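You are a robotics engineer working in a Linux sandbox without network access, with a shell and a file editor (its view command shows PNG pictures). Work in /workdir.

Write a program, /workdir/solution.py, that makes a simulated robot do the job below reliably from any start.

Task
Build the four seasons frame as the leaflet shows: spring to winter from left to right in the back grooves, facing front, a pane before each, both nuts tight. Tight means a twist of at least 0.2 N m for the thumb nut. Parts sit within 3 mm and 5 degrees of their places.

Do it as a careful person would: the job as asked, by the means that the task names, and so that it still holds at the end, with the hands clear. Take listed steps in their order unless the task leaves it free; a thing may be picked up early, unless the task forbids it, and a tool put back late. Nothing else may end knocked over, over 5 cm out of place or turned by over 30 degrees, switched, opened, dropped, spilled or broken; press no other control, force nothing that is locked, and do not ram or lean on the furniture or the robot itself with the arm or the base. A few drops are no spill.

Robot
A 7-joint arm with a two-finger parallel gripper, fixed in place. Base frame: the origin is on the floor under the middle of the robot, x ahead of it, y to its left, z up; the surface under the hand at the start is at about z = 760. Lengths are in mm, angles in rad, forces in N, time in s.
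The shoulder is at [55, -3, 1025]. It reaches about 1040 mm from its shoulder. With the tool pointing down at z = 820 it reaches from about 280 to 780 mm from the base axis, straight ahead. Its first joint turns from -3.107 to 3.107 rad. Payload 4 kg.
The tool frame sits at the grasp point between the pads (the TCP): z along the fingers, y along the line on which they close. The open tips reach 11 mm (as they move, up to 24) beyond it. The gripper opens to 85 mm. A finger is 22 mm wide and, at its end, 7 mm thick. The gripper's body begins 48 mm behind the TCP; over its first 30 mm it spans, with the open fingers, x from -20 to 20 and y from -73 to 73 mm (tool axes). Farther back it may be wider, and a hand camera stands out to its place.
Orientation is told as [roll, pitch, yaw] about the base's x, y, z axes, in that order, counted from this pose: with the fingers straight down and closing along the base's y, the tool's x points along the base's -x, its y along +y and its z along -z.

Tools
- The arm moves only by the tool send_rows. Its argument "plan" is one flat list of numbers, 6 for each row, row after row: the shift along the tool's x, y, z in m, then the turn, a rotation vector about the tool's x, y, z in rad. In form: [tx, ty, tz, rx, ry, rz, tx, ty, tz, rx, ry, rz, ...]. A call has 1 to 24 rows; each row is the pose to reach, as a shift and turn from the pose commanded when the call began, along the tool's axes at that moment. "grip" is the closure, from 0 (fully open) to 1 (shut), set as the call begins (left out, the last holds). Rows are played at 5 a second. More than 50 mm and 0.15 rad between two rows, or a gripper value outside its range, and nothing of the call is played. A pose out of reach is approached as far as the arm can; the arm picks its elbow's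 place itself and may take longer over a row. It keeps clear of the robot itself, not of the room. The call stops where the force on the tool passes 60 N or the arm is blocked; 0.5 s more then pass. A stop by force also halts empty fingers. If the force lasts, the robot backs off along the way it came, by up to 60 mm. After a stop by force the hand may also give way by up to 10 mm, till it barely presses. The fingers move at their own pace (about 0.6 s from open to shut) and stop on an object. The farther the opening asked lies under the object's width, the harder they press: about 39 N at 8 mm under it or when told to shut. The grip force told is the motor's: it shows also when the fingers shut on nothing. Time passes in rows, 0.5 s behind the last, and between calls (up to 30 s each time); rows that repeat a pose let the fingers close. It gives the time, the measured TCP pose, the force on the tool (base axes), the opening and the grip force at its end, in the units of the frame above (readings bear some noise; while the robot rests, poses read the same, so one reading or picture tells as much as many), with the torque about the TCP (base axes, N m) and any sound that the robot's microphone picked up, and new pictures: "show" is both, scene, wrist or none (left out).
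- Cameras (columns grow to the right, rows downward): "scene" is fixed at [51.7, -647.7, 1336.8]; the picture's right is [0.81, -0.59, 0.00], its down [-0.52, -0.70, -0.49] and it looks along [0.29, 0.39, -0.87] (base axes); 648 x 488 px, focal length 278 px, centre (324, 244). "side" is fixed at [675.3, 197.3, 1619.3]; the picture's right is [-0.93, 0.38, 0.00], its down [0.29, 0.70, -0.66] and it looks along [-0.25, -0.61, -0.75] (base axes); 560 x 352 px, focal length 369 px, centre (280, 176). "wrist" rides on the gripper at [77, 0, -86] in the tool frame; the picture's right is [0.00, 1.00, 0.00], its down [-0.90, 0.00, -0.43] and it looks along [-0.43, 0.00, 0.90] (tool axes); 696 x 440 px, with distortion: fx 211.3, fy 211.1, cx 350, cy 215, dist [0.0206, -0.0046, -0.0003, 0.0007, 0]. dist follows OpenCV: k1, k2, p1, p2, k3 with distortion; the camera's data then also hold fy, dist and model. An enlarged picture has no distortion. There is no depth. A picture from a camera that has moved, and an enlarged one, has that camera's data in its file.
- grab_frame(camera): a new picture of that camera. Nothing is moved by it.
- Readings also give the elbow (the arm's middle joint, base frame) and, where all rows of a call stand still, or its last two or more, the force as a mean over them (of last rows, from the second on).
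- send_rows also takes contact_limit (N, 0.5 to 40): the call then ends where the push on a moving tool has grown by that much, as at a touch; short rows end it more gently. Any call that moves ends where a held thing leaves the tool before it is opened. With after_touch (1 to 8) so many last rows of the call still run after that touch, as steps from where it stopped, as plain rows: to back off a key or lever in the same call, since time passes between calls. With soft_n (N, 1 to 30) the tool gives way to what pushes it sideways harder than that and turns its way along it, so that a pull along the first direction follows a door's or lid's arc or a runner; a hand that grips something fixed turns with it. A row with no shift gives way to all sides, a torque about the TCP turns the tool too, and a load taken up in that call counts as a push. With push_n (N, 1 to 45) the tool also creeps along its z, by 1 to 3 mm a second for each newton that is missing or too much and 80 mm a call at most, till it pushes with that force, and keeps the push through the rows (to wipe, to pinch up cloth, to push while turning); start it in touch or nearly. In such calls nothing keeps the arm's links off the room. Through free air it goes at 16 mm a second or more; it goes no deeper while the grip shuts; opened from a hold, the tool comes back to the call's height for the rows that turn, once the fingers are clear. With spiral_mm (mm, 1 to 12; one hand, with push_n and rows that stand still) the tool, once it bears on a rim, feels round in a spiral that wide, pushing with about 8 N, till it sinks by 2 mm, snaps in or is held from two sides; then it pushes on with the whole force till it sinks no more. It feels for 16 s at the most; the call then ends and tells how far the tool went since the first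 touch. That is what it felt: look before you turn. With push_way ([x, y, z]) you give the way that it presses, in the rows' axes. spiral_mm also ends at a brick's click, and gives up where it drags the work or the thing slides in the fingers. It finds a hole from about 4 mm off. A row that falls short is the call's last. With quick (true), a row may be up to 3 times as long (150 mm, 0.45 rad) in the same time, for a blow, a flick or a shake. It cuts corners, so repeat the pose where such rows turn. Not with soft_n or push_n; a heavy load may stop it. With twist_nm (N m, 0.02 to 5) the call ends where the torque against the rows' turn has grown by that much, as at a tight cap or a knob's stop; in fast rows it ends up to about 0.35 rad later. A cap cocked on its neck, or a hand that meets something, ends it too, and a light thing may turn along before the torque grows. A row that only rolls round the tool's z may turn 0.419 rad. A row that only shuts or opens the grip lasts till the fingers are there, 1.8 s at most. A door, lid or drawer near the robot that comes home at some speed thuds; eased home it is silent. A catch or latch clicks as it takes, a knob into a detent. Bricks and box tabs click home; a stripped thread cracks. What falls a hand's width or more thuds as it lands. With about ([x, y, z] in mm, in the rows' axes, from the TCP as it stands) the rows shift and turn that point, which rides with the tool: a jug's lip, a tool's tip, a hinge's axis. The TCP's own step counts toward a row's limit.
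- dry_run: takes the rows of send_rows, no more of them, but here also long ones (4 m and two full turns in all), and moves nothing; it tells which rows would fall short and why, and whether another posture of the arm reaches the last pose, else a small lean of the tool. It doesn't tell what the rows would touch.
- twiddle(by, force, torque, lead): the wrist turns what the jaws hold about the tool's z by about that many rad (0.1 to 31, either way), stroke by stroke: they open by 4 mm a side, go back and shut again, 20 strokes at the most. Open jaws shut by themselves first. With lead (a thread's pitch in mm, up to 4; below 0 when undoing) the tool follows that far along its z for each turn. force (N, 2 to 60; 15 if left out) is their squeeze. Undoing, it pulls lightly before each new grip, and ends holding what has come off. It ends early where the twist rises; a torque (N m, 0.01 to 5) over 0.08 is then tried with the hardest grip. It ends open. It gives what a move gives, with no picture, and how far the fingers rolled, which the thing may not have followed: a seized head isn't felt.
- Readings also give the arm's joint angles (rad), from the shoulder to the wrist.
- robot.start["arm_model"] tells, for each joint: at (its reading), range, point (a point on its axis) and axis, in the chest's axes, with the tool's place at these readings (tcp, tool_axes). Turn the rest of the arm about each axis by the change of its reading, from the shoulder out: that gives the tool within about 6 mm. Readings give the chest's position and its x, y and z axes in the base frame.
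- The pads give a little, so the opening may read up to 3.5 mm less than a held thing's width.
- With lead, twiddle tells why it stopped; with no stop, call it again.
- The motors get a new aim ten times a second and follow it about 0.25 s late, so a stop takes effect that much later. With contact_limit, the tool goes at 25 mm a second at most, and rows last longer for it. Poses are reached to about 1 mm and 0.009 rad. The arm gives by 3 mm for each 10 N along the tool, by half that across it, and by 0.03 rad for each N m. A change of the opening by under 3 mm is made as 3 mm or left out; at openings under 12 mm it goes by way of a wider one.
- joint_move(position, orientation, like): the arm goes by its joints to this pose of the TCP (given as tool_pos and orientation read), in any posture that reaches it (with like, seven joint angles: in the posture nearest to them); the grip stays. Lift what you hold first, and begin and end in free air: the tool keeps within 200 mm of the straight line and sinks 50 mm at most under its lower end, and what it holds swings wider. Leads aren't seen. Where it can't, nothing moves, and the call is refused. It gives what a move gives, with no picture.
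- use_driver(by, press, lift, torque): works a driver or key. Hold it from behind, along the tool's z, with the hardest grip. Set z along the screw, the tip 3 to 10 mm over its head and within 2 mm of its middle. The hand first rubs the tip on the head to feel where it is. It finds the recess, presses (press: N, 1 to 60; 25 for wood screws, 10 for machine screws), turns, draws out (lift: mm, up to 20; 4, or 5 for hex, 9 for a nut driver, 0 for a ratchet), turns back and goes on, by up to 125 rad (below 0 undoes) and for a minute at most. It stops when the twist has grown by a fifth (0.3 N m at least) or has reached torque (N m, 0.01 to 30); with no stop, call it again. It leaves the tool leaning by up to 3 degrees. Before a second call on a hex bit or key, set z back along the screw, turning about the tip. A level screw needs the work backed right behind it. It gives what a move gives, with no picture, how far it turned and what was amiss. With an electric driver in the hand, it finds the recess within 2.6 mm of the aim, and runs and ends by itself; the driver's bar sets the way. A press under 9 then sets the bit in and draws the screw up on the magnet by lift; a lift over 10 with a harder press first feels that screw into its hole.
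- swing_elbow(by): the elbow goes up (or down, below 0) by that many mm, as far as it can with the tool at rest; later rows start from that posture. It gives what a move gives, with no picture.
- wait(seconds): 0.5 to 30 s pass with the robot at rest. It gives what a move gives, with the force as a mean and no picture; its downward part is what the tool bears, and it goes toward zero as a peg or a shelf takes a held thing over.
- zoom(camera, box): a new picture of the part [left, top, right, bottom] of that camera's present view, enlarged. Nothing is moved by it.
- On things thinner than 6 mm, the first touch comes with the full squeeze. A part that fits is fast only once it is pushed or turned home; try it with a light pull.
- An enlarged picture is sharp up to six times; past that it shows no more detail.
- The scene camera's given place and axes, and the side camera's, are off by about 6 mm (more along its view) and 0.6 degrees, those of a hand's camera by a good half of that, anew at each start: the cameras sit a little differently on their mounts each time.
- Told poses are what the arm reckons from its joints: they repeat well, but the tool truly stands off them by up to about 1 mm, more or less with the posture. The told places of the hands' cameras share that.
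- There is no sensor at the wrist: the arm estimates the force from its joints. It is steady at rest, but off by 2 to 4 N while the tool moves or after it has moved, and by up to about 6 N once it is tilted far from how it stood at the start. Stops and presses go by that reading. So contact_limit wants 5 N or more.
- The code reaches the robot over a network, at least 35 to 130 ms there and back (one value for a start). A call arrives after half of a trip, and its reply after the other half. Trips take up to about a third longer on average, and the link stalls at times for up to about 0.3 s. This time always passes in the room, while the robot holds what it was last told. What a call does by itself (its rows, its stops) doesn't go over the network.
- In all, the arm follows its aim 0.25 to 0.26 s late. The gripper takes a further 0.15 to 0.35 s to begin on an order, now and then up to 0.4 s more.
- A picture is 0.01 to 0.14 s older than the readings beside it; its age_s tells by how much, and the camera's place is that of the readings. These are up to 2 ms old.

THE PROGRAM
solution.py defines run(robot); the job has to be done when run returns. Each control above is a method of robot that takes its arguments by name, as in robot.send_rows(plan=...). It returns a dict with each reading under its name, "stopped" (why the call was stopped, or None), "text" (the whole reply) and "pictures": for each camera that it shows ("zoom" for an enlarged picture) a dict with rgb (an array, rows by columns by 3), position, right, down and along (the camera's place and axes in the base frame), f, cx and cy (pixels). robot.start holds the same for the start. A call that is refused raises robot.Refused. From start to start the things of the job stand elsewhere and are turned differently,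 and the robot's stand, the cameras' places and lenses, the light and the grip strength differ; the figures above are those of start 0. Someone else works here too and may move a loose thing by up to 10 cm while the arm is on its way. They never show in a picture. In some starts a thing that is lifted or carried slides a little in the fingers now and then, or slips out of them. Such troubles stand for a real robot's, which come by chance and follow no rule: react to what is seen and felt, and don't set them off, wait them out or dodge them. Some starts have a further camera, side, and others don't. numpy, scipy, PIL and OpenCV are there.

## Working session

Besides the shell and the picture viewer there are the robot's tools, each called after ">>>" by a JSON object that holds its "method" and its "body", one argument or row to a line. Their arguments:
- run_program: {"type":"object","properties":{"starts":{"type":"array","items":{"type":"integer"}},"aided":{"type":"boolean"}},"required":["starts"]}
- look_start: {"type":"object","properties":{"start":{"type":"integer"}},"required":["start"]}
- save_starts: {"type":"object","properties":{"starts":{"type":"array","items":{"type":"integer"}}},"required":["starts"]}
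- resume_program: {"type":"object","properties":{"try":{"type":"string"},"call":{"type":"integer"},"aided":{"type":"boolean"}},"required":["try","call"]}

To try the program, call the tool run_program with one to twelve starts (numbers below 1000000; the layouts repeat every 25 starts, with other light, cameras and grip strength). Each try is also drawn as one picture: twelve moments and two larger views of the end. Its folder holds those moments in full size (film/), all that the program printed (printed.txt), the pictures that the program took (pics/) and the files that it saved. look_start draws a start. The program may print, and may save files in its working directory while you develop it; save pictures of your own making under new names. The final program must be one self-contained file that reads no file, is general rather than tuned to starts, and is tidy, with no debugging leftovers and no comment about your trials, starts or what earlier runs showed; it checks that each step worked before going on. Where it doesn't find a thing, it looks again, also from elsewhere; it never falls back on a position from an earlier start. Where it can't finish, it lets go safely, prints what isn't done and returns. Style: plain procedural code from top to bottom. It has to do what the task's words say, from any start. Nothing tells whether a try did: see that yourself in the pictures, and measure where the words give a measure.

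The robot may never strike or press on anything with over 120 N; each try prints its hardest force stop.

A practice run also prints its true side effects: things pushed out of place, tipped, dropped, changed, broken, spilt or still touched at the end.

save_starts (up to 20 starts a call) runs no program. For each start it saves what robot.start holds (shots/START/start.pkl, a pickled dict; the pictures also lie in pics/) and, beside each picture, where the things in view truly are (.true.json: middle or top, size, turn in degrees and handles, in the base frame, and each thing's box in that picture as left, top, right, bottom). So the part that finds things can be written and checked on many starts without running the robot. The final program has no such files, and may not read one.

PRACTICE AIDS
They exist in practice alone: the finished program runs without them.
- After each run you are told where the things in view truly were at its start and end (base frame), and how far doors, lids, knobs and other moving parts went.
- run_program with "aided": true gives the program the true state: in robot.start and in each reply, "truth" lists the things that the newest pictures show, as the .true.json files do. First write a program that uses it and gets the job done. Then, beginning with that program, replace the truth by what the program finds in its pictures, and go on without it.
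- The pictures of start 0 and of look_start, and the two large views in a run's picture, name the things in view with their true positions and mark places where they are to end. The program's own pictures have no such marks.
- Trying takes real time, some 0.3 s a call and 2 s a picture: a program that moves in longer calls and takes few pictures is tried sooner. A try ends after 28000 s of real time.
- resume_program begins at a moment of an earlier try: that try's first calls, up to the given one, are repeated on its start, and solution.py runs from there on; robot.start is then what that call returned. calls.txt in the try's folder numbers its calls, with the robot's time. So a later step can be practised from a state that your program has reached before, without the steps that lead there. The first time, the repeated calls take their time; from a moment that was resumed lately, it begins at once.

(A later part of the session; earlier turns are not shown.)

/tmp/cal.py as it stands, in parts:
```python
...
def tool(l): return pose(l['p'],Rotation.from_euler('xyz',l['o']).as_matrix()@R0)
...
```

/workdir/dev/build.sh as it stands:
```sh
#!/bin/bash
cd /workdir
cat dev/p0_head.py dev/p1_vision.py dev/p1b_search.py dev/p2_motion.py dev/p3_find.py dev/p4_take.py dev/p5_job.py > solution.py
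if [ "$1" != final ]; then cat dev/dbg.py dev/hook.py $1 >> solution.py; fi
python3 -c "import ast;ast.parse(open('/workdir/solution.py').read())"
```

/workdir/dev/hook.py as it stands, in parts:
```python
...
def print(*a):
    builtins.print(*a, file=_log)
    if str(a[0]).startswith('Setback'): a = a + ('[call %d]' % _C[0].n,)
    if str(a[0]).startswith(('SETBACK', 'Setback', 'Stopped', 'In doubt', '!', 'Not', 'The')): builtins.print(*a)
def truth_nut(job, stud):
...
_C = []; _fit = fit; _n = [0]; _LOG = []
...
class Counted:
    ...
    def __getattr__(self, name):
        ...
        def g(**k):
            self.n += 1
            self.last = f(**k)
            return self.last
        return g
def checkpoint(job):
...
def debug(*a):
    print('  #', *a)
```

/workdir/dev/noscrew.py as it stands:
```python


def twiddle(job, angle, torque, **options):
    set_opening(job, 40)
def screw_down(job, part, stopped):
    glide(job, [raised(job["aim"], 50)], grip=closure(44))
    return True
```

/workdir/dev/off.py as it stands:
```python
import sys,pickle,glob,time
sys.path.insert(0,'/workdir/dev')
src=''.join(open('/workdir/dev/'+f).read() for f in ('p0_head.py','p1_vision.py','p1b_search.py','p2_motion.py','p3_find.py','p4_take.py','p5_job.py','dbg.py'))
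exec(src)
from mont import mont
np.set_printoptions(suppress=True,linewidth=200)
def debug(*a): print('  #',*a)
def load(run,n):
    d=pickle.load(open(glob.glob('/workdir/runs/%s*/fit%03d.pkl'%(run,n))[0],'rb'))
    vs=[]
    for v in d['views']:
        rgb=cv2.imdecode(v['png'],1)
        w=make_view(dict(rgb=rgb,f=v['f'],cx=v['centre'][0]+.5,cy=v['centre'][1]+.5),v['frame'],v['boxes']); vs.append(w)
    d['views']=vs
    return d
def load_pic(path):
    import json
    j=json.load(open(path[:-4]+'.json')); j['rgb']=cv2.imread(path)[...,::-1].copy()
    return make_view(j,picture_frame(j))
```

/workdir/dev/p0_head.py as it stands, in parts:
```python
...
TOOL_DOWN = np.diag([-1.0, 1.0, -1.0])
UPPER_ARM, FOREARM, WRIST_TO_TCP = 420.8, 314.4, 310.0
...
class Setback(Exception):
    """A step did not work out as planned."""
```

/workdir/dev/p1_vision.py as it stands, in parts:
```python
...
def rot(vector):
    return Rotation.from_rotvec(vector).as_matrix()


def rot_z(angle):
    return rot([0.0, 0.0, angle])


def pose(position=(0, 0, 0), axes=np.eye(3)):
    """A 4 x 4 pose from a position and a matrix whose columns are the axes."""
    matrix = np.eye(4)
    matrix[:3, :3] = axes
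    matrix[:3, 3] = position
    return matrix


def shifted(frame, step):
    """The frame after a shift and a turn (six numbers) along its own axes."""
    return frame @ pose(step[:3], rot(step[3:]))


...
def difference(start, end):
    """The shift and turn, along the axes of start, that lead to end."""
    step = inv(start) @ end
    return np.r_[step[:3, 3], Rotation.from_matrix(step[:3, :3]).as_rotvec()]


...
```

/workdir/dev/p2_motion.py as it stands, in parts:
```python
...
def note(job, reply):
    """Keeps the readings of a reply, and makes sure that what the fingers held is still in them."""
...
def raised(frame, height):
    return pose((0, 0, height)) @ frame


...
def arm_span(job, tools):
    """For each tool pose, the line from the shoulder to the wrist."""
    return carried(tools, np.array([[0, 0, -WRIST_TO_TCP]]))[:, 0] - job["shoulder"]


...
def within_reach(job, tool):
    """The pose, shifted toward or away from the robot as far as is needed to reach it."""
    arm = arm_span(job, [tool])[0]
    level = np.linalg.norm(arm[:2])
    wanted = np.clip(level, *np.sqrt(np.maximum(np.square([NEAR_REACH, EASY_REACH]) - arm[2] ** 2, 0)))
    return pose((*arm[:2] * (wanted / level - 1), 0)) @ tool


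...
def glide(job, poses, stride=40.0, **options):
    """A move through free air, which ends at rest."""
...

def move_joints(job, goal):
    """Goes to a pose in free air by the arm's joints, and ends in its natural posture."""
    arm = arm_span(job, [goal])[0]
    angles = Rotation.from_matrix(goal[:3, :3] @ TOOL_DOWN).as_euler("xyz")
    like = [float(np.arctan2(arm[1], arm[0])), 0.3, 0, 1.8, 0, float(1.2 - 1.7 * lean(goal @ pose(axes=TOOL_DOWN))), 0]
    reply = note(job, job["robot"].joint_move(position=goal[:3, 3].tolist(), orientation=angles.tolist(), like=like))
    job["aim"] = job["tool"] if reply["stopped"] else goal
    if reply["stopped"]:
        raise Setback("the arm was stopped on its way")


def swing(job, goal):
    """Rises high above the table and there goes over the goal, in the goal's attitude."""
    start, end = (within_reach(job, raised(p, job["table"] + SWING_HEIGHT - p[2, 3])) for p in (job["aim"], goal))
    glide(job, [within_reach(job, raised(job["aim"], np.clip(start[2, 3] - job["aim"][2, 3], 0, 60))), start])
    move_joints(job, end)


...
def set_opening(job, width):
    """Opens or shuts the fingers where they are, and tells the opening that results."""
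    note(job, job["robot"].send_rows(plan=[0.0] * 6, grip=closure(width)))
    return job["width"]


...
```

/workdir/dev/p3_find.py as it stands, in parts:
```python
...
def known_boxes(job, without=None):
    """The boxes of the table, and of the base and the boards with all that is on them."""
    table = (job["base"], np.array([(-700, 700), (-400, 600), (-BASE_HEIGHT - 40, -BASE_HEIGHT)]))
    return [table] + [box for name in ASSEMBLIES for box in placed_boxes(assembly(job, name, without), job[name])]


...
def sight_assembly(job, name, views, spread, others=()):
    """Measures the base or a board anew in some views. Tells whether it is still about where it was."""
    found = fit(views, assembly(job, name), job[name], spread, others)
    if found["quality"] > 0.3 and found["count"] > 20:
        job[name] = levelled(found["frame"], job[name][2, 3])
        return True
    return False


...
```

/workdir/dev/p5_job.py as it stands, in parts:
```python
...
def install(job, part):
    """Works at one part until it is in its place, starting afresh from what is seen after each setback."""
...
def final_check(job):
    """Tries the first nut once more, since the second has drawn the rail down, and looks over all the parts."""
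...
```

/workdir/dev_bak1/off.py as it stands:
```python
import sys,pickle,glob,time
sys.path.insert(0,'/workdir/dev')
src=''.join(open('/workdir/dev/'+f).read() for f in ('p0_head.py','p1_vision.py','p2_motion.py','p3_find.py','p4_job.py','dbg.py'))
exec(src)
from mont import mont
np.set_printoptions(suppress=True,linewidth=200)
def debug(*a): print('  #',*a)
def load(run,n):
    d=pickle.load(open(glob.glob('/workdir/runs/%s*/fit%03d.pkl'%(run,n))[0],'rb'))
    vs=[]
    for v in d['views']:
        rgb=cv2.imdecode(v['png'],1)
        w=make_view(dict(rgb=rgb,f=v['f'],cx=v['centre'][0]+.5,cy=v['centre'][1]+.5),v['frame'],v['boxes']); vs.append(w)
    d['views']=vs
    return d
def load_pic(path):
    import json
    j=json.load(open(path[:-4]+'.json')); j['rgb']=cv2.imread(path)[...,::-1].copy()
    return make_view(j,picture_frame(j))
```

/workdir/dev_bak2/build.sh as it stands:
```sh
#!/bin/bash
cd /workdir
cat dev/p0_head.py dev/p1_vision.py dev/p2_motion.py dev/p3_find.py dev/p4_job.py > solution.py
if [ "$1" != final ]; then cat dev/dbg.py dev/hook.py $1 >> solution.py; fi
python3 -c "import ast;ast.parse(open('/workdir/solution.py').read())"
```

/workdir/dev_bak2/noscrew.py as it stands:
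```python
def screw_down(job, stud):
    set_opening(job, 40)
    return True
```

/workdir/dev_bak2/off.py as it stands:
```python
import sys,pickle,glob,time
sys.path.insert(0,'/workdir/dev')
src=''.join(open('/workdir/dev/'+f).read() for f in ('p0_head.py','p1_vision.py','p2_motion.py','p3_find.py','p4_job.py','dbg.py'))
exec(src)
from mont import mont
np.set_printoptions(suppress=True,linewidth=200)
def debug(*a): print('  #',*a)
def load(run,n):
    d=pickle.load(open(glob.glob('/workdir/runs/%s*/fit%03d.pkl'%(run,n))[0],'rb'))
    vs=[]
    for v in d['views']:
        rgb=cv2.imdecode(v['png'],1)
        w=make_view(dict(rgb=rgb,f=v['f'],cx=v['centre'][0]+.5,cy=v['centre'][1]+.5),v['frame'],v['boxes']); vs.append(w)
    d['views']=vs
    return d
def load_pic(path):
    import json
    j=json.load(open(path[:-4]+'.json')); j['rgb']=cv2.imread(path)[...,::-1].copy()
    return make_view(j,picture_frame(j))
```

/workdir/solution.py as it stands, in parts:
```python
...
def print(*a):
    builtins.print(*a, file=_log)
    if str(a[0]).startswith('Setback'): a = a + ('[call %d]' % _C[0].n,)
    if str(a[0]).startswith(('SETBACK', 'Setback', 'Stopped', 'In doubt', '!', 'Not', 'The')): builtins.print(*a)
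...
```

View /tmp/a.png

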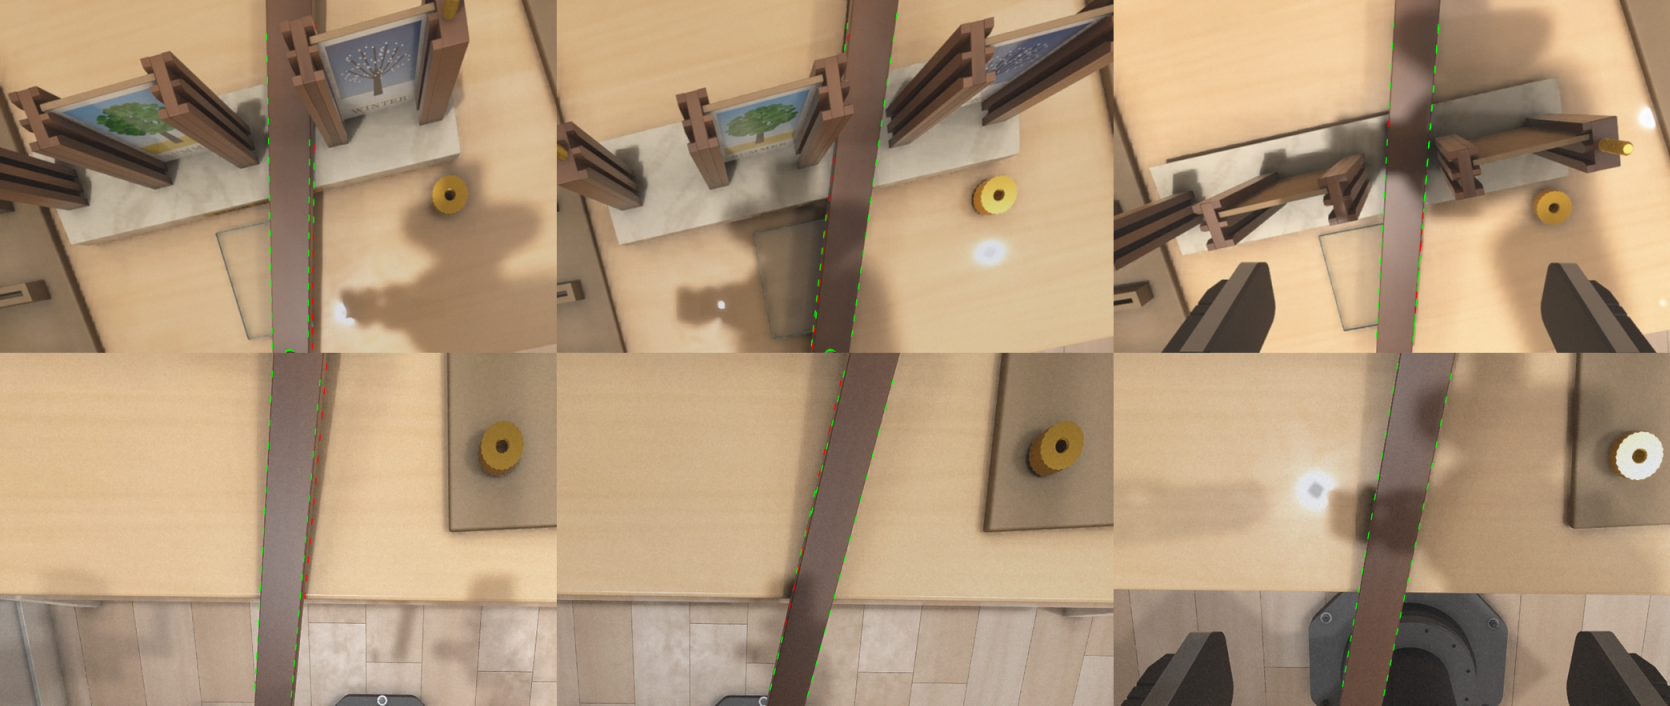

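```bash
cd /workdir && sed -i 's/(-700, 700), (-400, 600)/(-700, 700), (-175, 600)/' dev/p3_find.py && bash dev/build.sh dev/noscrew.py
```

```text
(no output)
```

>>> {"method": "run_program", "body": {
  "starts": [105,111],
  "aided": true
}}

```text
start 105: the program ran to its end; ended at 941 s after 594 calls; force stops 0; side effects: none; picture: runs/019_start105/film.png
truly, at the start (base frame, mm): frame post middle [219.0, -564.0, 821.0], turned -135.0 degrees; frame post middle [267.0, -612.0, 821.0], turned -135.0 degrees; frame post middle [315.0, -659.0, 821.0], turned -135.0 degrees; spring picture middle [580.0, -276.0, 811.0], turned -130.0 degrees; clear pane middle [540.0, -118.0, 811.0], turned -130.0 degrees; summer picture middle [479.0, -192.0, 811.0], turned -130.0 degrees; clear pane middle [591.0, -160.0, 811.0], turned -130.0 degrees; autumn picture middle [631.0, -318.0, 811.0], turned -130.0 degrees; clear pane middle [642.0, -202.0, 811.0], turned -130.0 degrees; winter picture middle [530.0, -234.0, 811.0], turned -130.0 degrees; clear pane middle [692.0, -245.0, 811.0], turned -130.0 degrees; top rail middle [163.0, -663.0, 781.0], turned -45.0 degrees; thumb nut middle [182.0, -505.0, 774.0], turned -71.0 degrees; thumb nut middle [152.0, -540.0, 774.0], turned -144.0 degrees; frame base middle [399.0, -435.0, 824.0], turned -135.0 degrees; picture board middle [586.0, -219.0, 772.0], turned -130.0 degrees
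truly, at the end (base frame, mm): frame post middle [444.0, -390.0, 817.0], turned -136.0 degrees; frame post middle [400.0, -435.0, 817.0], turned -134.0 degrees; frame post middle [355.0, -480.0, 817.0], turned -136.0 degrees; spring picture middle [471.0, -371.0, 823.0], turned -135.0 degrees; clear pane middle [329.0, -499.0, 823.0], turned -135.0 degrees; summer picture middle [425.0, -416.0, 823.0], turned -135.0 degrees; clear pane middle [374.0, -454.0, 823.0], turned -135.0 degrees; autumn picture middle [380.0, -461.0, 823.0], turned -135.0 degrees; clear pane middle [419.0, -409.0, 823.0], turned -135.0 degrees; winter picture middle [335.0, -506.0, 823.0], turned -135.0 degrees; clear pane middle [463.0, -364.0, 823.0], turned -135.0 degrees; top rail middle [161.0, -662.0, 781.0], turned -45.0 degrees; thumb nut middle [182.0, -505.0, 774.0], turned -71.0 degrees; thumb nut middle [152.0, -540.0, 774.0], turned -144.0 degrees; frame base middle [399.0, -435.0, 824.0], turned -135.0 degrees; picture board middle [586.0, -218.0, 772.0], turned -130.0 degrees
Setback: the base is not where it was [call 314]
Setback: the base is not where it was [call 347]
Setback: the base is not where it was [call 380]
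Setback: the base is not where it was [call 413]
Setback: the base is not where it was [call 446]
Setback: the base is not where it was [call 479]
Setback: the base is not where it was [call 512]
Setback: a rail slipped out of the fingers [call 542]
Setback: the base is not where it was [call 572]
Stopped: a rail could not be fitted
Not done: rail, nut, nut

start 111: the program ran to its end; ended at 796 s after 516 calls; force stops 0; side effects: none; picture: runs/019_start111/film.png
truly, at the start (base frame, mm): frame post middle [331.0, -562.0, 821.0], turned -125.0 degrees; frame post middle [387.0, -601.0, 821.0], turned -125.0 degrees; frame post middle [443.0, -640.0, 821.0], turned -125.0 degrees; spring picture middle [696.0, -270.0, 811.0], turned -131.0 degrees; clear pane middle [658.0, -111.0, 811.0], turned -131.0 degrees; summer picture middle [595.0, -184.0, 811.0], turned -131.0 degrees; clear pane middle [708.0, -154.0, 811.0], turned -131.0 degrees; autumn picture middle [746.0, -313.0, 811.0], turned -131.0 degrees; clear pane middle [758.0, -197.0, 811.0], turned -131.0 degrees; winter picture middle [645.0, -227.0, 811.0], turned -131.0 degrees; clear pane middle [808.0, -240.0, 811.0], turned -131.0 degrees; top rail middle [293.0, -669.0, 781.0], turned -35.0 degrees; thumb nut middle [286.0, -515.0, 774.0], turned 58.0 degrees; thumb nut middle [243.0, -573.0, 774.0], turned -29.0 degrees; frame base middle [505.0, -400.0, 824.0], turned -135.0 degrees; frame post board middle [324.0, -624.0, 772.0], turned -125.0 degrees
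truly, at the end (base frame, mm): frame post middle [550.0, -354.0, 817.0], turned -135.0 degrees; frame post middle [505.0, -400.0, 817.0], turned -135.0 degrees; frame post middle [461.0, -444.0, 817.0], turned -135.0 degrees; spring picture middle [576.0, -336.0, 823.0], turned -135.0 degrees; clear pane middle [658.0, -111.0, 811.0], turned -131.0 degrees; summer picture middle [531.0, -380.0, 823.0], turned -135.0 degrees; clear pane middle [708.0, -154.0, 811.0], turned -131.0 degrees; autumn picture middle [438.0, -342.0, 761.0], turned -132.0 degrees; clear pane middle [758.0, -197.0, 811.0], turned -131.0 degrees; winter picture middle [442.0, -470.0, 823.0], turned -134.0 degrees; clear pane middle [808.0, -240.0, 811.0], turned -131.0 degrees; top rail middle [293.0, -669.0, 781.0], turned -35.0 degrees; thumb nut middle [286.0, -515.0, 774.0], turned 58.0 degrees; thumb nut middle [243.0, -573.0, 774.0], turned -29.0 degrees; frame base middle [506.0, -400.0, 824.0], turned -135.0 degrees; frame post board middle [324.0, -624.0, 772.0], turned -125.0 degrees
Setback: it found no way there; nothing moved [call 185]
Setback while letting go: it found no way there; nothing moved [call 188]
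Setback while letting go: it found no way there; nothing moved [call 191]
Setback while letting go: it found no way there; nothing moved [call 194]
Setback while letting go: it found no way there; nothing moved [call 197]
Setback: it found no way there; nothing moved [call 224]
Setback while letting go: it found no way there; nothing moved [call 227]
Setback while letting go: it found no way there; nothing moved [call 230]
Setback while letting go: it found no way there; nothing moved [call 233]
Setback while letting go: it found no way there; nothing moved [call 236]
Setback: it found no way there; nothing moved [call 263]
Setback while letting go: it found no way there; nothing moved [call 266]
Setback: it found no way there; nothing moved [call 311]
Setback while letting go: it found no way there; nothing moved [call 314]
Setback: it found no way there; nothing moved [call 347]
Setback while letting go: it found no way there; nothing moved [call 350]
Setback: it found no way there; nothing moved [call 383]
Setback while letting go: it found no way there; nothing moved [call 386]
Setback: it found no way there; nothing moved [call 419]
Setback while letting go: it found no way there; nothing moved [call 422]
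Setback: it found no way there; nothing moved [call 455]
Setback while letting go: it found no way there; nothing moved [call 458]
Setback: it found no way there; nothing moved [call 491]
Setback while letting go: it found no way there; nothing moved [call 494]
Stopped: a picture could not be fitted
Not done: picture, pane, pane, pane, pane, rail, nut, nut
```

```bash
cd /workdir; grep -n -B14 "Setback: the base" runs/019_start105/log.txt | head -24 | cut -c1-220; echo; grep -n -B12 -m1 "Setback: it found" runs/019_start111/log.txt | cut -c1-220; sed -n 178,200p runs/019_start111/calls.txt | cut -c1-260; grep -h "seated\|likeness" runs/019_start105/log.txt | cut -c1-200
```

```text
186-  aligned t=443 [-26.6   0.3   3.1   0.2  -8.    0. ] F [-0.9, 1.3, 0.4] w 2.9
187-  dipped t=444 [-26.7   0.2  -3.9   0.2  -8.    0.1] F [-0.8, 1.3, -0.1] w 2.9
188-  slid t=446 [-28.    0.   -4.2   0.1  -8.5  -0.2] F [-2.1, -1.8, 0.0] w 2.9
189-  upright t=448 [-28.4  -0.3  -6.9   0.1  -0.3   0. ] F [-0.7, 0.1, -0.3] w 2.9
190-  home t=451 [-0.   0.1 25.1  0.1 -0.3  0. ] F [-0.7, -0.4, -0.2] w 2.9
191-  fit069 looks_seated q=0.81 n=31 [ 463.4 -363.2  779.6] yaw -134.9 lean 0.2 d [-0.4 -0.2 -0.4  0.1 -0.2  0. ]
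192-  # seated [-0.387 -0.172 -0.378  0.002 -0.004  0.001] ('clear pane', array([0.4, 0.1, 0. ]), -135.0, 0) 
193-== checkpoint call 303 t 454.2 bbbbbbbbbbbsss
194-  fit070 sight_assembly q=0.40 n=100 [ 202.  -623.2  766.5] yaw -134.5 lean 0.1 d [-0.5  0.1 -1.5 -0.1 -0.1  0. ]
195-  fit071 sight_stored q=0.32 n=64 [ 163.4 -662.4  775.8] yaw -44.6 lean 0.1 d [-0.  -0.1 -0.2 -0.1 -0.  -0.1]
196-  gripped t=467 [-37.3  -0.1  21.2 179.9  -0.    0.2] F [-0.7, -0.4, -0.3] w 28.1
197-  fit072 lay_rail q=0.69 n=35 [-36.8   0.4  22.3] yaw -0.0 lean 179.4 d [ 0.5 -0.4 -1.1  0.   0.5  0. ]
198-  # truth ('top rail', array([-0.2,  0.1,  1.4]), -135.0, 0)
199-  fit073 sight_assembly q=0.84 n=14 [ 399.7 -434.6  780. ] yaw -134.9 lean 0.0 d [-0.   0.4 -0.   0.   0.   0.1]
200:Setback: the base is not where it was
--
203-  down t=490 [ 0.2  0.3 -1.9 -0.   0.5  0.1] F [0.5, 0.0, 3.5] w 28.1
204-  fit075 find_assembly q=0.50 n=274 [ 399.7 -434.6  779.1] yaw 45.0 lean 0.1 d [ 0.6 -1.7 -0.9  0.1  0.   1. ]
205-  fit076 find_assembly q=0.50 n=274 [ 399.7 -434.6  779.1] yaw -135.0 lean 0.1 d [-0.6  1.7 -0.9 -0.1 -0.   1. ]
206-  fit077 find_assembly q=0.69 n=58 [ 201.2 -623.8  766.3] yaw 45.4 lean 0.3 d [-3.9 -0.8 -1.7 -0.  -0.3 -0.6]
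207-  fit078 find_assembly q=0.69 n=58 [ 201.2 -623.8  766.3] yaw -134.6 lean 0.3 d [ 3.9  0.8 -1.7  0.   0.3 -0.6]
208-  fit079 find_assembly q=0.50 n=151 [ 584.7 -216.3  766.6] yaw 50.0 lean 0.3 d [ 3.4  1.5 -1.4 -0.2  0.2  0. ]
209-  fit080 find_assembly q=0.59 n=154 [ 585.8 -217.7  767.2] yaw -129.9 lean 0.2 d [-3.1  0.2 -0.8  0.  -0.2  0.1]
210-== checkpoint call 332 t 500.9 bbbbbbbbbbblss

107-  dipped t=244 [-27.    0.3  -4.9   0.1  -8.1  -0.3] F [0.0, 2.7, 1.0] w 2.8
108-  slid t=246 [-28.    0.5  -3.8  -0.   -8.4  -0. ] F [-2.3, 0.0, -0.1] w 2.8
109-  upright t=248 [-28.6   0.3  -7.5   0.1   0.   -0.1] F [-0.2, 1.3, 1.1] w 2.8
110-  home t=252 [-0.   0.4  0.4  0.1  0.2 -0.1] F [-1.5, 0.7, 7.1] w 2.8
111-  fit044 looks_seated q=0.83 n=30 [ 575.6 -335.6  779.1] yaw -135.1 lean 0.1 d [-0.  -0.2 -0.9  0.1  0.  -0. ]
112-  # seated [-0.    -0.188 -0.88   0.002  0.    -0.   ] ('spring picture', array([-0. ,  0.3,  0. ]), -135.0, 0) 0.8700298
113-== checkpoint call 174 t 255.0 bbbbbbssssssss
114-  fit045 sight_assembly q=0.49 n=116 [ 701.4 -211.8  767.2] yaw -130.7 lean 0.2 d [-0.2 -0.6 -0.8 -0.2 -0.  -0.1]
115-  fit046 sight_stored q=0.65 n=34 [ 744.4 -312.3  767.7] yaw -131.0 lean 0.2 d [ 0.1  0.2 -0.3  0.2 -0.  -0.2]
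116-  # plan 56.0 95 -4.9 0.5
117-  # regrasp 56.0 tool z [-0.02  0.26 -0.97] rest [[0.0, 0.0, 1.0], [-216.2, -90.3, -12.0]] [-0.02  0.26 -0.97]
118-  gripped t=281 [  15.1    0.    63.5  119.  -119.3  -15.7] F [0.0, 3.3, -0.8] w 56.0
119:Setback: it found no way there; nothing moved
178 274.6 s joint_move
179 276.4 s send_rows
180 279.0 s send_rows
181 280.6 s send_rows
182 281.9 s send_rows
183 283.6 s send_rows
184 284.9 s send_rows
185 286.2 s send_rows
186 287.4 s send_rows
187 288.4 s send_rows
188 289.6 s send_rows
189 290.6 s send_rows
190 291.8 s send_rows
191 292.8 s send_rows
192 294.0 s send_rows
193 299.9 s send_rows
194 301.6 s send_rows
195 301.7 s zoom
196 302.4 s zoom
197 303.3 s zoom
198 304.1 s zoom
199 307.1 s send_rows
200 307.1 s zoom
  fit018 looks_seated q=0.78 n=34 [ 444.5 -389.3  765.1] yaw -44.9 lean 0.1 d [-0.   0.2 -0.9  0.  -0.1  0. ]
  # seated [-0.048  0.196 -0.882  0.    -0.002  0.001] ('frame post', array([ 0.1, -0.7,  0. ]), -135.0, 0) 
  fit023 looks_seated q=0.81 n=36 [ 399.4 -434.4  765. ] yaw -44.8 lean 0.2 d [-0.2 -0.3 -1.   0.1 -0.2  0.1]
  # seated [-0.194 -0.266 -0.988  0.001 -0.003  0.001] ('frame post', array([-0.1, -0.9,  0. ]), -135.0, 0) 
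  fit028 looks_seated q=0.79 n=34 [ 354.8 -478.9  764.8] yaw -44.9 lean 0.2 d [ 0.1  0.1 -1.2  0.1 -0.1  0.1]
  # seated [ 0.109  0.095 -1.172  0.002 -0.002  0.002] ('frame post', array([ 0.4, -1.2,  0. ]), -135.0, 0) 
  fit034 looks_seated q=0.82 n=31 [ 425.  -415.5  779.6] yaw -134.7 lean 0.1 d [ 0.3 -0.1 -0.4  0.1 -0.1  0.3]
  # seated [ 0.285 -0.106 -0.444  0.001 -0.001  0.005] ('summer picture', array([0.6, 0.3, 0. ]), -135.0, 0) 0.9259906
  fit039 looks_seated q=0.85 n=30 [ 335.3 -504.9  779. ] yaw -134.7 lean 0.2 d [ 0.  -0.2 -1.   0.1 -0.2  0.3]
  # seated [ 0.005 -0.243 -1.044  0.003 -0.003  0.005] ('winter picture', array([ 0.3, -0.4,  0. ]), -135.0, 0) 0.62345237
  fit044 looks_seated q=0.80 n=33 [ 470.2 -370.7  779.1] yaw -134.6 lean 0.4 d [ 0.   0.3 -0.9 -0.1 -0.3  0.4]
  # seated [ 0.049  0.324 -0.895 -0.002 -0.006  0.007] ('spring picture', array([-0.3,  1.2,  0. ]), -134.0, 0) 0.942131
  fit049 looks_seated q=0.81 n=33 [ 380.1 -460.9  779.6] yaw -135.1 lean 0.3 d [ 0.6  0.3 -0.4 -0.1  0.3 -0. ]
  # seated [ 0.582  0.287 -0.407 -0.002  0.004 -0.   ] ('autumn picture', array([1.4, 1. , 0. ]), -135.0, 0) 0.85809684
  fit054 looks_seated q=0.77 n=43 [ 328.8 -498.7  781.2] yaw -135.1 lean 0.4 d [0.4 0.2 1.2 0.3 0.2 0.1]
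  # seated [0.408 0.197 1.177 0.006 0.003 0.001] ('clear pane', array([-0.2,  1.3,  0. ]), -135.0, 0) 
  fit059 looks_seated q=0.79 n=42 [ 373.6 -453.9  780. ] yaw -134.6 lean 0.2 d [ 0.5  0.1 -0.   0.2  0.   0.4]
  # seated [ 0.472  0.148 -0.011  0.003  0.     0.007] ('clear pane', array([0.2, 0.5, 0. ]), -135.0, 0) 
  fit064 looks_seated q=0.81 n=30 [ 418.3 -408.7  779.5] yaw -134.6 lean 0.2 d [ 0.  -0.2 -0.5  0.1 -0.1  0.2]
  # seated [ 0.002 -0.213 -0.534  0.002 -0.002  0.004] ('clear pane', array([-1. , -0.2,  0. ]), -135.0, 0) 
  fit069 looks_seated q=0.81 n=31 [ 463.4 -363.2  779.6] yaw -134.9 lean 0.2 d [-0.4 -0.2 -0.4  0.1 -0.2  0. ]
  # seated [-0.387 -0.172 -0.378  0.002 -0.004  0.001] ('clear pane', array([0.4, 0.1, 0. ]), -135.0, 0) 
```

```bash
cd /workdir
cp solution.py /tmp/keep.py; cat dev/p0_head.py dev/p1_vision.py dev/p1b_search.py dev/p2_motion.py > solution.py; cat >> solution.py <<'EOF'
def run(robot):
    s=robot.start
    job={"robot":robot,"held":None,"shoulder":np.array([55,-3,1025.])}
    note(job,s); job['aim']=job['tool']
    print(s['tool_pos'],s['orientation'],s['joint angles'],s['elbow'])
    def tr(tag,goal,like):
        angles = Rotation.from_matrix(goal[:3, :3] @ TOOL_DOWN).as_euler("xyz")
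        try:
            k={} if like is None else {'like':like}
            r=note(job,robot.joint_move(position=goal[:3,3].tolist(),orientation=angles.tolist(),**k))
            print(tag,'ok',r['time'],r['tool_pos'],r['joint angles'],r['stopped'])
            return True
        except robot.Refused as e: print(tag,e)
    t0=job['tool']; j0=list(s['joint angles'])
    g=pose((-60,90,0))@t0
    print(np.linalg.norm(arm_span(job,[t0,g]),axis=1))
    g=within_reach(job,g)
    a=arm_span(job,[g])[0]; az=float(np.arctan2(a[1],a[0]))
    for tag,like in (('mine',[az,.3,0,1.8,0,.75,0]),('mine j7',[az,.3,0,1.8,0,.75,j0[6]]),('own',j0),('none',None)):
        if tr(tag,g,like): tr('back',t0,j0)
EOF
```

```text
(no output)
```

>>> {"method": "resume_program", "body": {
  "try": "019_start111",
  "call": 184
}}

```text
start 111: the program ran to its end; ended at 294 s after 6 calls; force stops 0; side effects: frame autumn is still touched; picture: runs/020_start111/film.png
truly, at the start (base frame, mm): frame post middle [331.0, -562.0, 821.0], turned -125.0 degrees; frame post middle [387.0, -601.0, 821.0], turned -125.0 degrees; frame post middle [443.0, -640.0, 821.0], turned -125.0 degrees; spring picture middle [696.0, -270.0, 811.0], turned -131.0 degrees; clear pane middle [658.0, -111.0, 811.0], turned -131.0 degrees; summer picture middle [595.0, -184.0, 811.0], turned -131.0 degrees; clear pane middle [708.0, -154.0, 811.0], turned -131.0 degrees; autumn picture middle [746.0, -313.0, 811.0], turned -131.0 degrees; clear pane middle [758.0, -197.0, 811.0], turned -131.0 degrees; winter picture middle [645.0, -227.0, 811.0], turned -131.0 degrees; clear pane middle [808.0, -240.0, 811.0], turned -131.0 degrees; top rail middle [293.0, -669.0, 781.0], turned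 -35.0 degrees; thumb nut middle [286.0, -515.0, 774.0], turned 58.0 degrees; thumb nut middle [243.0, -573.0, 774.0], turned -29.0 degrees; frame base middle [505.0, -400.0, 824.0], turned -135.0 degrees; frame post board middle [324.0, -624.0, 772.0], turned -125.0 degrees
truly, at the end (base frame, mm): frame post middle [550.0, -354.0, 817.0], turned -135.0 degrees; frame post middle [505.0, -400.0, 817.0], turned -135.0 degrees; frame post middle [461.0, -444.0, 817.0], turned -135.0 degrees; spring picture middle [576.0, -336.0, 823.0], turned -135.0 degrees; clear pane middle [657.0, -111.0, 811.0], turned -131.0 degrees; summer picture middle [531.0, -380.0, 823.0], turned -135.0 degrees; clear pane middle [707.0, -154.0, 811.0], turned -131.0 degrees; autumn picture middle [711.0, -299.0, 1029.0], turned -131.0 degrees; clear pane middle [758.0, -197.0, 811.0], turned -131.0 degrees; winter picture middle [442.0, -470.0, 823.0], turned -134.0 degrees; clear pane middle [808.0, -240.0, 811.0], turned -131.0 degrees; top rail middle [293.0, -669.0, 781.0], turned -35.0 degrees; thumb nut middle [286.0, -515.0, 774.0], turned 58.0 degrees; thumb nut middle [243.0, -573.0, 774.0], turned -29.0 degrees; picture board middle [702.0, -212.0, 772.0], turned -131.0 degrees; frame base middle [506.0, -400.0, 824.0], turned -135.0 degrees
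[708.6, -297.0, 1050.5] [-0.002, -0.267, -0.718] [-0.161, 0.974, 1.112, 0.517, 2.269, -1.618, -0.068] [405.0, -64.9, 1256.9]
[716.74809532 641.23950524]
mine it found no way there; nothing moved
mine j7 it found no way there; nothing moved
own ok 287.5 [648.5, -206.9, 1050.8] [0.232, 0.791, 1.223, 1.082, 2.396, -1.417, 0.037] None
back ok 289.7 [708.9, -297.3, 1050.8] [-0.166, 0.974, 1.108, 0.51, 2.267, -1.621, -0.07] None
none ok 291.9 [648.6, -207.0, 1051.5] [0.225, 0.791, 1.22, 1.075, 2.396, -1.424, 0.038] None
back ok 294.2 [708.6, -296.9, 1050.7] [-0.162, 0.972, 1.108, 0.515, 2.269, -1.62, -0.068] None
```

```bash
cd /workdir && cat > /tmp/k.py <<'EOF'
exec(open('/workdir/dev/off.py').read())
s=pickle.load(open(sorted(glob.glob('shots/*/start.pkl'))[0],'rb')); m=s['arm_model']
print({k:(np.round(v,3).tolist() if k in('at','range') else '') for k,v in m.items()})
at=np.array(m['at']); P=np.array(m['point'],float); A=np.array(m['axis'],float)
def fk(q):
    T=np.eye(4)
    for p,a,d in zip(P,A,q-at): T=T@pose(p)@pose(axes=rot(a*d))@pose(-p)
    return pose(s['chest position'])@T@pose(m['tcp'],np.array(m['tool_axes']).T)
job={'shoulder':P[1]+s['chest position']}
print(fk(at).round(2), s['tool_pos'], s['orientation'])
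for q in ([0,.5,0,1.2,0,1,0],[.3,.5,0,1.2,0,1,0],[0,.5,0,1.2,.4,1,0],[0,.5,0,1.2,0,1,.4],[-.7,1,0,.6,-.9,-.8,2]):
    T=fk(np.array(q,float)); arm=arm_span(job,[T])[0]; span=np.linalg.norm(arm)
    e=np.arccos((span**2-UPPER_ARM**2-FOREARM**2)/(2*UPPER_ARM*FOREARM)); sh=np.arccos(arm[2]/span)-np.arctan2(FOREARM*np.sin(e),UPPER_ARM+FOREARM*np.cos(e)); az=np.arctan2(arm[1],arm[0])
    print(q,np.round([az,sh,e],2),Rotation.from_matrix((rot_z(az)@rot((0,sh+e,0))).T@T[:3,:3]).as_euler('ZYZ').round(2))
EOF
python3 /tmp/k.py
```

```text
{'at': [-1.016, 0.311, 0.388, 1.385, -0.117, 1.467, -1.741], 'range': [[-3.054, 3.054], [-2.199, 2.199], [-3.054, 3.054], [0.035, 2.531], [-3.054, 3.054], [-2.042, 2.042], [-3.054, 3.054]], 'point': '', 'axis': '', 'slides': '', 'tcp': '', 'tool_axes': ''}
[[  -1.    -0.     0.   184.1]
 [  -0.     1.    -0.  -421.7]
 [  -0.    -0.    -1.  1082.2]
 [   0.     0.     0.     1. ]] [184.2, -421.6, 1082.1] [-0.002, 0.0, 0.002]
[0, 0.5, 0, 1.2, 0, 1, 0] [0.01 0.51 1.18] [-0.    1.01 -3.13]
[0.3, 0.5, 0, 1.2, 0, 1, 0] [0.31 0.51 1.18] [-0.    1.01 -3.14]
[0, 0.5, 0, 1.2, 0.4, 1, 0] [0.01 0.51 1.18] [-0.4   1.01 -3.14]
[0, 0.5, 0, 1.2, 0, 1, 0.4] [0.01 0.51 1.18] [-0.    1.01  2.75]
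[-0.7, 1, 0, 0.6, -0.9, -0.8, 2] [-0.69  1.01  0.59] [-2.23  0.8  -2.02]
```

```bash
cd /workdir && python3 - <<'EOF'
p='dev/p2_motion.py'; s=open(p).read()
a=s.index('def move_joints'); b=s.index('def swing')
s=s[:a]+'''def natural_posture(job, tool):
    """The joint angles for a tool pose with the elbow straight up and the forearm twisted least."""
    arm = arm_span(job, [tool])[0]
    span, azimuth = np.linalg.norm(arm), np.arctan2(arm[1], arm[0])
    elbow = np.arccos(np.clip((span ** 2 - UPPER_ARM ** 2 - FOREARM ** 2) / (2 * UPPER_ARM * FOREARM), -1, 1))
    shoulder = np.arccos(arm[2] / span) - np.arctan2(FOREARM * np.sin(elbow), UPPER_ARM + FOREARM * np.cos(elbow))
    wrist = (rot_z(azimuth) @ rot((0, shoulder + elbow, 0))).T @ tool[:3, :3]
    side = 1 if wrist[0, 2] >= 0 else -1
    return [azimuth, shoulder, 0.0, elbow, -np.arctan2(side * wrist[1, 2], side * wrist[0, 2]),
            side * np.arccos(np.clip(wrist[2, 2], -1, 1)), np.arctan2(side * wrist[2, 1], side * wrist[2, 0])]


def move_joints(job, goal):
    """Goes to a pose in free air by the arm's joints, and ends in its natural posture if it can."""
    angles = Rotation.from_matrix(goal[:3, :3] @ TOOL_DOWN).as_euler("xyz")
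    for like in (natural_posture(job, goal), job["joints"]):
        try:
            reply = job["robot"].joint_move(position=goal[:3, 3].tolist(), orientation=angles.tolist(),
                                            like=np.array(like, float).tolist())
        except job["robot"].Refused as trouble:
            debug('refused', trouble, np.round(like, 2))
            continue
        job["aim"] = goal
        if note(job, reply)["stopped"]:
            raise Setback("the arm was stopped on its way")
        debug('joints', np.round(job["joints"], 2), np.round(like, 2))
        return
    glide(job, [goal])


'''+s[b:]
open(p,'w').write(s)
p='dev/p3_find.py'; s=open(p).read()
s=s.replace('found["quality"] > 0.3 and found["count"] > 20:','found["quality"] > 0.3 and found["quality"] * found["count"] > 6:')
open(p,'w').write(s)
p='dev/hook.py'; s=open(p).read()
s=s.replace('''            self.n += 1
            self.last = f(**k)
''','''            self.last = f(**k)
            self.n += 1
''')
s=s.replace("""    if str(a[0]).startswith('Setback'): a = a + ('[call %d]' % _C[0].n,)
""","")
s=s.replace("""    builtins.print(*a, file=_log)
""","""    if str(a[0]).startswith(('Setback', '!')): a = a + ('[%d]' % _C[0].n,)
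    builtins.print(*a, file=_log)
""")
open(p,'w').write(s)
EOF
cat >> /tmp/k.py <<'EOF'
    print('   ',np.round(natural_posture(job,T),2))
EOF
python3 /tmp/k.py | tail -10
cat > dev/drops.py <<'EOF'


# practice only: opens the fingers once on the way with some parts, to exercise the recovery
_travel = travel; _D = {}
def travel(job, goal, height, **options):
    if job['held'] is not None:
        if not _D:
            rng = _D['rng'] = np.random.default_rng(int(abs(job['correction'][0, 3]) * 1e6) % 100000)
            _D['which'] = [int(rng.choice(c)) for c, p in (((0, 1, 2), .4), ((3, 4, 5, 6), .6), ((7, 8, 9, 10), .5), ((11,), .35), ((12, 13), .4)) if rng.random() < p]
        index = [p is job['part'] for p in job['parts']].index(True)
        if index in _D['which'] and not job['part'].get('dropped'):
            job['part']['dropped'] = True
            start = job['aim']; top = max(height, start[2, 3])
            a, b = (within_reach(job, raised(e, max(0, top - e[2, 3]))) for e in (start, goal))
            share = float(np.clip(_D['rng'].uniform(-0.1, 1.2), 0, 1))
            glide(job, [a, shifted(a, difference(a, b) * share)])
            print('! drop', index, job['part']['name'], '%.1f' % share)
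            set_opening(job, job['width'] + 14); set_opening(job, 0)
    return _travel(job, goal, height, **options)
def build(job):
    for part in job["parts"]:
        if part["state"] != "built":
            try: install(job, part)
            except Setback as e:
                print('! gave up', e)
                if part['name'] in ('post', 'rail'): raise
    final_check(job)
EOF
cat dev/noscrew.py dev/drops.py > dev/x_nd.py; bash dev/build.sh dev/x_nd.py
```

```text
[0, 0.5, 0, 1.2, 0, 1, 0] [0.01 0.51 1.18] [-0.    1.01 -3.13]
    [ 0.01  0.51  0.    1.18  0.    1.01 -0.01]
[0.3, 0.5, 0, 1.2, 0, 1, 0] [0.31 0.51 1.18] [-0.    1.01 -3.14]
    [ 0.31  0.51  0.    1.18  0.    1.01 -0.01]
[0, 0.5, 0, 1.2, 0.4, 1, 0] [0.01 0.51 1.18] [-0.4   1.01 -3.14]
    [ 0.01  0.51  0.    1.18  0.4   1.01 -0.01]
[0, 0.5, 0, 1.2, 0, 1, 0.4] [0.01 0.51 1.18] [-0.    1.01  2.75]
    [0.01 0.51 0.   1.18 0.   1.01 0.39]
[-0.7, 1, 0, 0.6, -0.9, -0.8, 2] [-0.69  1.01  0.59] [-2.23  0.8  -2.02]
    [-0.69  1.01  0.    0.59 -0.91 -0.8   2.02]
```

>>> {"method": "run_program", "body": {
  "starts": [111,105,109,110,114,220,217,221,223,218,208,204],
  "aided": true
}}

```text
start 111: the program ran to its end; ended at 1454 s after 916 calls; force stops 0; side effects: none; picture: runs/021_start111/film.png
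truly, at the start (base frame, mm): frame post middle [331.0, -562.0, 821.0], turned -125.0 degrees; frame post middle [387.0, -601.0, 821.0], turned -125.0 degrees; frame post middle [443.0, -640.0, 821.0], turned -125.0 degrees; spring picture middle [696.0, -270.0, 811.0], turned -131.0 degrees; clear pane middle [658.0, -111.0, 811.0], turned -131.0 degrees; summer picture middle [595.0, -184.0, 811.0], turned -131.0 degrees; clear pane middle [708.0, -154.0, 811.0], turned -131.0 degrees; autumn picture middle [746.0, -313.0, 811.0], turned -131.0 degrees; clear pane middle [758.0, -197.0, 811.0], turned -131.0 degrees; winter picture middle [645.0, -227.0, 811.0], turned -131.0 degrees; clear pane middle [808.0, -240.0, 811.0], turned -131.0 degrees; top rail middle [293.0, -669.0, 781.0], turned -35.0 degrees; thumb nut middle [286.0, -515.0, 774.0], turned 58.0 degrees; thumb nut middle [243.0, -573.0, 774.0], turned -29.0 degrees; frame base middle [505.0, -400.0, 824.0], turned -135.0 degrees; frame post board middle [324.0, -624.0, 772.0], turned -125.0 degrees
truly, at the end (base frame, mm): frame post middle [551.0, -355.0, 817.0], turned -135.0 degrees; frame post middle [506.0, -399.0, 817.0], turned 46.0 degrees; frame post middle [461.0, -444.0, 817.0], turned -134.0 degrees; spring picture middle [577.0, -335.0, 823.0], turned -134.0 degrees; clear pane middle [435.0, -463.0, 823.0], turned -134.0 degrees; summer picture middle [532.0, -380.0, 823.0], turned -137.0 degrees; clear pane middle [480.0, -418.0, 823.0], turned -135.0 degrees; autumn picture middle [487.0, -425.0, 823.0], turned -135.0 degrees; clear pane middle [525.0, -373.0, 823.0], turned -137.0 degrees; winter picture middle [441.0, -471.0, 823.0], turned -134.0 degrees; clear pane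 middle [570.0, -329.0, 823.0], turned -134.0 degrees; top rail middle [507.0, -399.0, 873.0], turned -135.0 degrees; thumb nut middle [597.0, -309.0, 890.0], turned 8.0 degrees; thumb nut middle [415.0, -491.0, 890.0], turned -99.0 degrees; frame base middle [506.0, -400.0, 824.0], turned -135.0 degrees; picture board middle [697.0, -210.0, 772.0], turned -131.0 degrees
! drop 1 post 0.1 [55]
Setback: a post slipped out of the fingers [57]
! drop 4 picture 0.4 [321]
Setback: a picture slipped out of the fingers [323]
Setback: a pane did not go into its grooves [595]
Setback while letting go: a pane did not go into a holder [621]
! drop 11 rail 0.9 [735]
Setback: a rail slipped out of the fingers [737]
! drop 12 nut 0.8 [818]
Setback: a nut slipped out of the fingers [820]
In doubt: a picture does not look quite in its place.
In doubt: a picture does not look quite in its place.
In doubt: a picture does not look quite in its place.
In doubt: a picture does not look quite in its place.
In doubt: a pane does not look quite in its place.
In doubt: a pane does not look quite in its place.
In doubt: a pane does not look quite in its place.
In doubt: a pane does not look quite in its place.
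The frame is built and both nuts are tight.

start 105: the program ran to its end; ended at 1472 s after 1012 calls; force stops 0; side effects: none; picture: runs/021_start105/film.png
truly, at the start (base frame, mm): frame post middle [219.0, -564.0, 821.0], turned -135.0 degrees; frame post middle [267.0, -612.0, 821.0], turned -135.0 degrees; frame post middle [315.0, -659.0, 821.0], turned -135.0 degrees; spring picture middle [580.0, -276.0, 811.0], turned -130.0 degrees; clear pane middle [540.0, -118.0, 811.0], turned -130.0 degrees; summer picture middle [479.0, -192.0, 811.0], turned -130.0 degrees; clear pane middle [591.0, -160.0, 811.0], turned -130.0 degrees; autumn picture middle [631.0, -318.0, 811.0], turned -130.0 degrees; clear pane middle [642.0, -202.0, 811.0], turned -130.0 degrees; winter picture middle [530.0, -234.0, 811.0], turned -130.0 degrees; clear pane middle [692.0, -245.0, 811.0], turned -130.0 degrees; top rail middle [163.0, -663.0, 781.0], turned -45.0 degrees; thumb nut middle [182.0, -505.0, 774.0], turned -71.0 degrees; thumb nut middle [152.0, -540.0, 774.0], turned -144.0 degrees; frame base middle [399.0, -435.0, 824.0], turned -135.0 degrees; picture board middle [586.0, -219.0, 772.0], turned -130.0 degrees
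truly, at the end (base frame, mm): frame post middle [444.0, -390.0, 817.0], turned -136.0 degrees; frame post middle [399.0, -435.0, 817.0], turned -134.0 degrees; frame post middle [355.0, -480.0, 817.0], turned -136.0 degrees; spring picture middle [470.0, -371.0, 823.0], turned -135.0 degrees; clear pane middle [329.0, -499.0, 823.0], turned -135.0 degrees; summer picture middle [425.0, -416.0, 823.0], turned -135.0 degrees; clear pane middle [374.0, -455.0, 823.0], turned 45.0 degrees; autumn picture middle [477.0, -190.0, 811.0], turned -130.0 degrees; clear pane middle [418.0, -409.0, 823.0], turned -135.0 degrees; winter picture middle [335.0, -506.0, 823.0], turned -135.0 degrees; clear pane middle [463.0, -364.0, 823.0], turned -135.0 degrees; top rail middle [400.0, -436.0, 873.0], turned -135.0 degrees; thumb nut middle [309.0, -526.0, 890.0], turned -136.0 degrees; thumb nut middle [304.0, -557.0, 773.0], turned 119.0 degrees; frame base middle [400.0, -435.0, 824.0], turned -135.0 degrees; picture board middle [586.0, -217.0, 772.0], turned -130.0 degrees
! drop 6 picture 0.1 [189]
Setback: a picture slipped out of the fingers [191]
Setback: the arm did not reach its pose [243]
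Setback while letting go: the arm did not reach its pose [246]
Setback while letting go: the arm did not reach its pose [249]
Setback while letting go: the arm did not reach its pose [252]
Setback while letting go: the arm did not reach its pose [255]
! gave up the arm did not reach its pose [257]
Setback: the arm did not reach its pose [258]
! drop 8 pane 0.1 [301]
Setback: a pane slipped out of the fingers [303]
Setback: the arm did not reach its pose [334]
Setback while letting go: the arm did not reach its pose [335]
! drop 12 nut 1.0 [464]
Setback: a nut slipped out of the fingers [466]
Setback: a thumb nut was not found [542]
Setback: a thumb nut was not found [596]
Setback: a thumb nut was not found [647]
Setback: a thumb nut was not found [701]
Setback: a thumb nut was not found [755]
Setback: a thumb nut was not found [812]
Setback: a thumb nut was not found [866]
Setback: a thumb nut was not found [920]
Setback: a thumb nut was not found [974]
! gave up a nut could not be fitted [983]
In doubt: a picture does not look quite in its place.
In doubt: a picture does not look quite in its place.
In doubt: a picture does not look quite in its place.
In doubt: a picture does not look quite in its place.
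In doubt: a pane does not look quite in its place.
In doubt: a pane does not look quite in its place.
In doubt: a pane does not look quite in its place.
In doubt: a pane does not look quite in its place.
The frame is built and both nuts are tight.

start 109: the program ran to its end; ended at 2291 s after 1527 calls; force stops 1, the hardest at 60 N; side effects: none; picture: runs/021_start109/film.png
truly, at the start (base frame, mm): frame post middle [176.0, -522.0, 821.0], turned -125.0 degrees; frame post middle [232.0, -561.0, 821.0], turned -125.0 degrees; frame post middle [287.0, -601.0, 821.0], turned -125.0 degrees; spring picture middle [584.0, -220.0, 811.0], turned -129.0 degrees; clear pane middle [541.0, -63.0, 811.0], turned -129.0 degrees; summer picture middle [481.0, -138.0, 811.0], turned -129.0 degrees; clear pane middle [592.0, -104.0, 811.0], turned -129.0 degrees; autumn picture middle [636.0, -261.0, 811.0], turned -129.0 degrees; clear pane middle [644.0, -145.0, 811.0], turned -129.0 degrees; winter picture middle [532.0, -179.0, 811.0], turned -129.0 degrees; clear pane middle [696.0, -186.0, 811.0], turned -129.0 degrees; top rail middle [137.0, -630.0, 781.0], turned -35.0 degrees; thumb nut middle [121.0, -465.0, 774.0], turned -125.0 degrees; thumb nut middle [85.0, -516.0, 774.0], turned -125.0 degrees; picture board middle [589.0, -163.0, 772.0], turned -129.0 degrees; frame base middle [399.0, -364.0, 824.0], turned -135.0 degrees
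truly, at the end (base frame, mm): frame post middle [444.0, -318.0, 817.0], turned -135.0 degrees; frame post middle [399.0, -363.0, 817.0], turned -137.0 degrees; frame post middle [353.0, -407.0, 817.0], turned -137.0 degrees; spring picture middle [471.0, -299.0, 823.0], turned -135.0 degrees; clear pane middle [328.0, -425.0, 823.0], turned -136.0 degrees; summer picture middle [469.0, -172.0, 782.0], turned 140.0 degrees; clear pane middle [373.0, -381.0, 823.0], turned -136.0 degrees; autumn picture middle [350.0, -312.0, 761.0], turned 132.0 degrees; clear pane middle [448.0, -401.0, 788.0], turned 141.0 degrees; winter picture middle [425.0, -344.0, 823.0], turned 44.0 degrees; clear pane middle [463.0, -293.0, 823.0], turned -136.0 degrees; top rail middle [399.0, -362.0, 873.0], turned -136.0 degrees; thumb nut middle [491.0, -273.0, 890.0], turned 175.0 degrees; thumb nut middle [307.0, -452.0, 890.0], turned -177.0 degrees; frame base middle [399.0, -363.0, 824.0], turned -136.0 degrees; picture board middle [587.0, -162.0, 772.0], turned -128.0 degrees
picture lies where the hand can't take it [192]
Setback: a picture lies where the hand can't take it [225]
Setback: a picture lies where the hand can't take it [282]
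Setback: a picture lies where the hand can't take it [327]
! gave up a picture could not be fitted [336]
Setback: a picture lies where the hand can't take it [350]
Setback: a picture lies where the hand can't take it [371]
Setback: a picture lies where the hand can't take it [392]
Setback: a picture lies where the hand can't take it [413]
Setback: a picture lies where the hand can't take it [434]
Setback: a picture lies where the hand can't take it [455]
Setback: a picture lies where the hand can't take it [476]
Setback: a picture lies where the hand can't take it [497]
Setback: a picture lies where the hand can't take it [518]
! gave up a picture could not be fitted [527]
! drop 6 picture 1.0 [579]
Setback: a picture slipped out of the fingers [581]
Setback: a picture slipped out of the fingers [752]
Setback: a picture lies where the hand can't take it [773]
Setback: a picture lies where the hand can't take it [794]
! gave up a picture could not be fitted [803]
Setback: a pane did not go into its grooves [926]
Setback while letting go: the plate board is not where it was [934]
Setback: a pane did not go into its grooves [1027]
Setback while letting go: the plate board is not where it was [1035]
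Setback: a pane did not go into its grooves [1172]
Setback while letting go: the arm did not reach its pose [1197]
Setback: the fingers did not get round a pane [1239]
Setback: the plate board is not where it was [1275]
Setback while letting go: the plate board is not where it was [1283]
Setback while letting go: the arm did not reach its pose [1289]
Setback while letting go: the arm did not reach its pose [1290]
Setback while letting go: the arm did not reach its pose [1296]
! gave up the arm did not reach its pose [1297]
Setback: a pane slipped out of the fingers [1298]
! drop 11 rail 0.4 [1341]
Setback: a rail slipped out of the fingers [1343]
Setback: the rail did not go onto the studs [1416]
In doubt: a picture does not look quite in its place.
In doubt: a picture does not look quite in its place.
In doubt: a picture does not look quite in its place.
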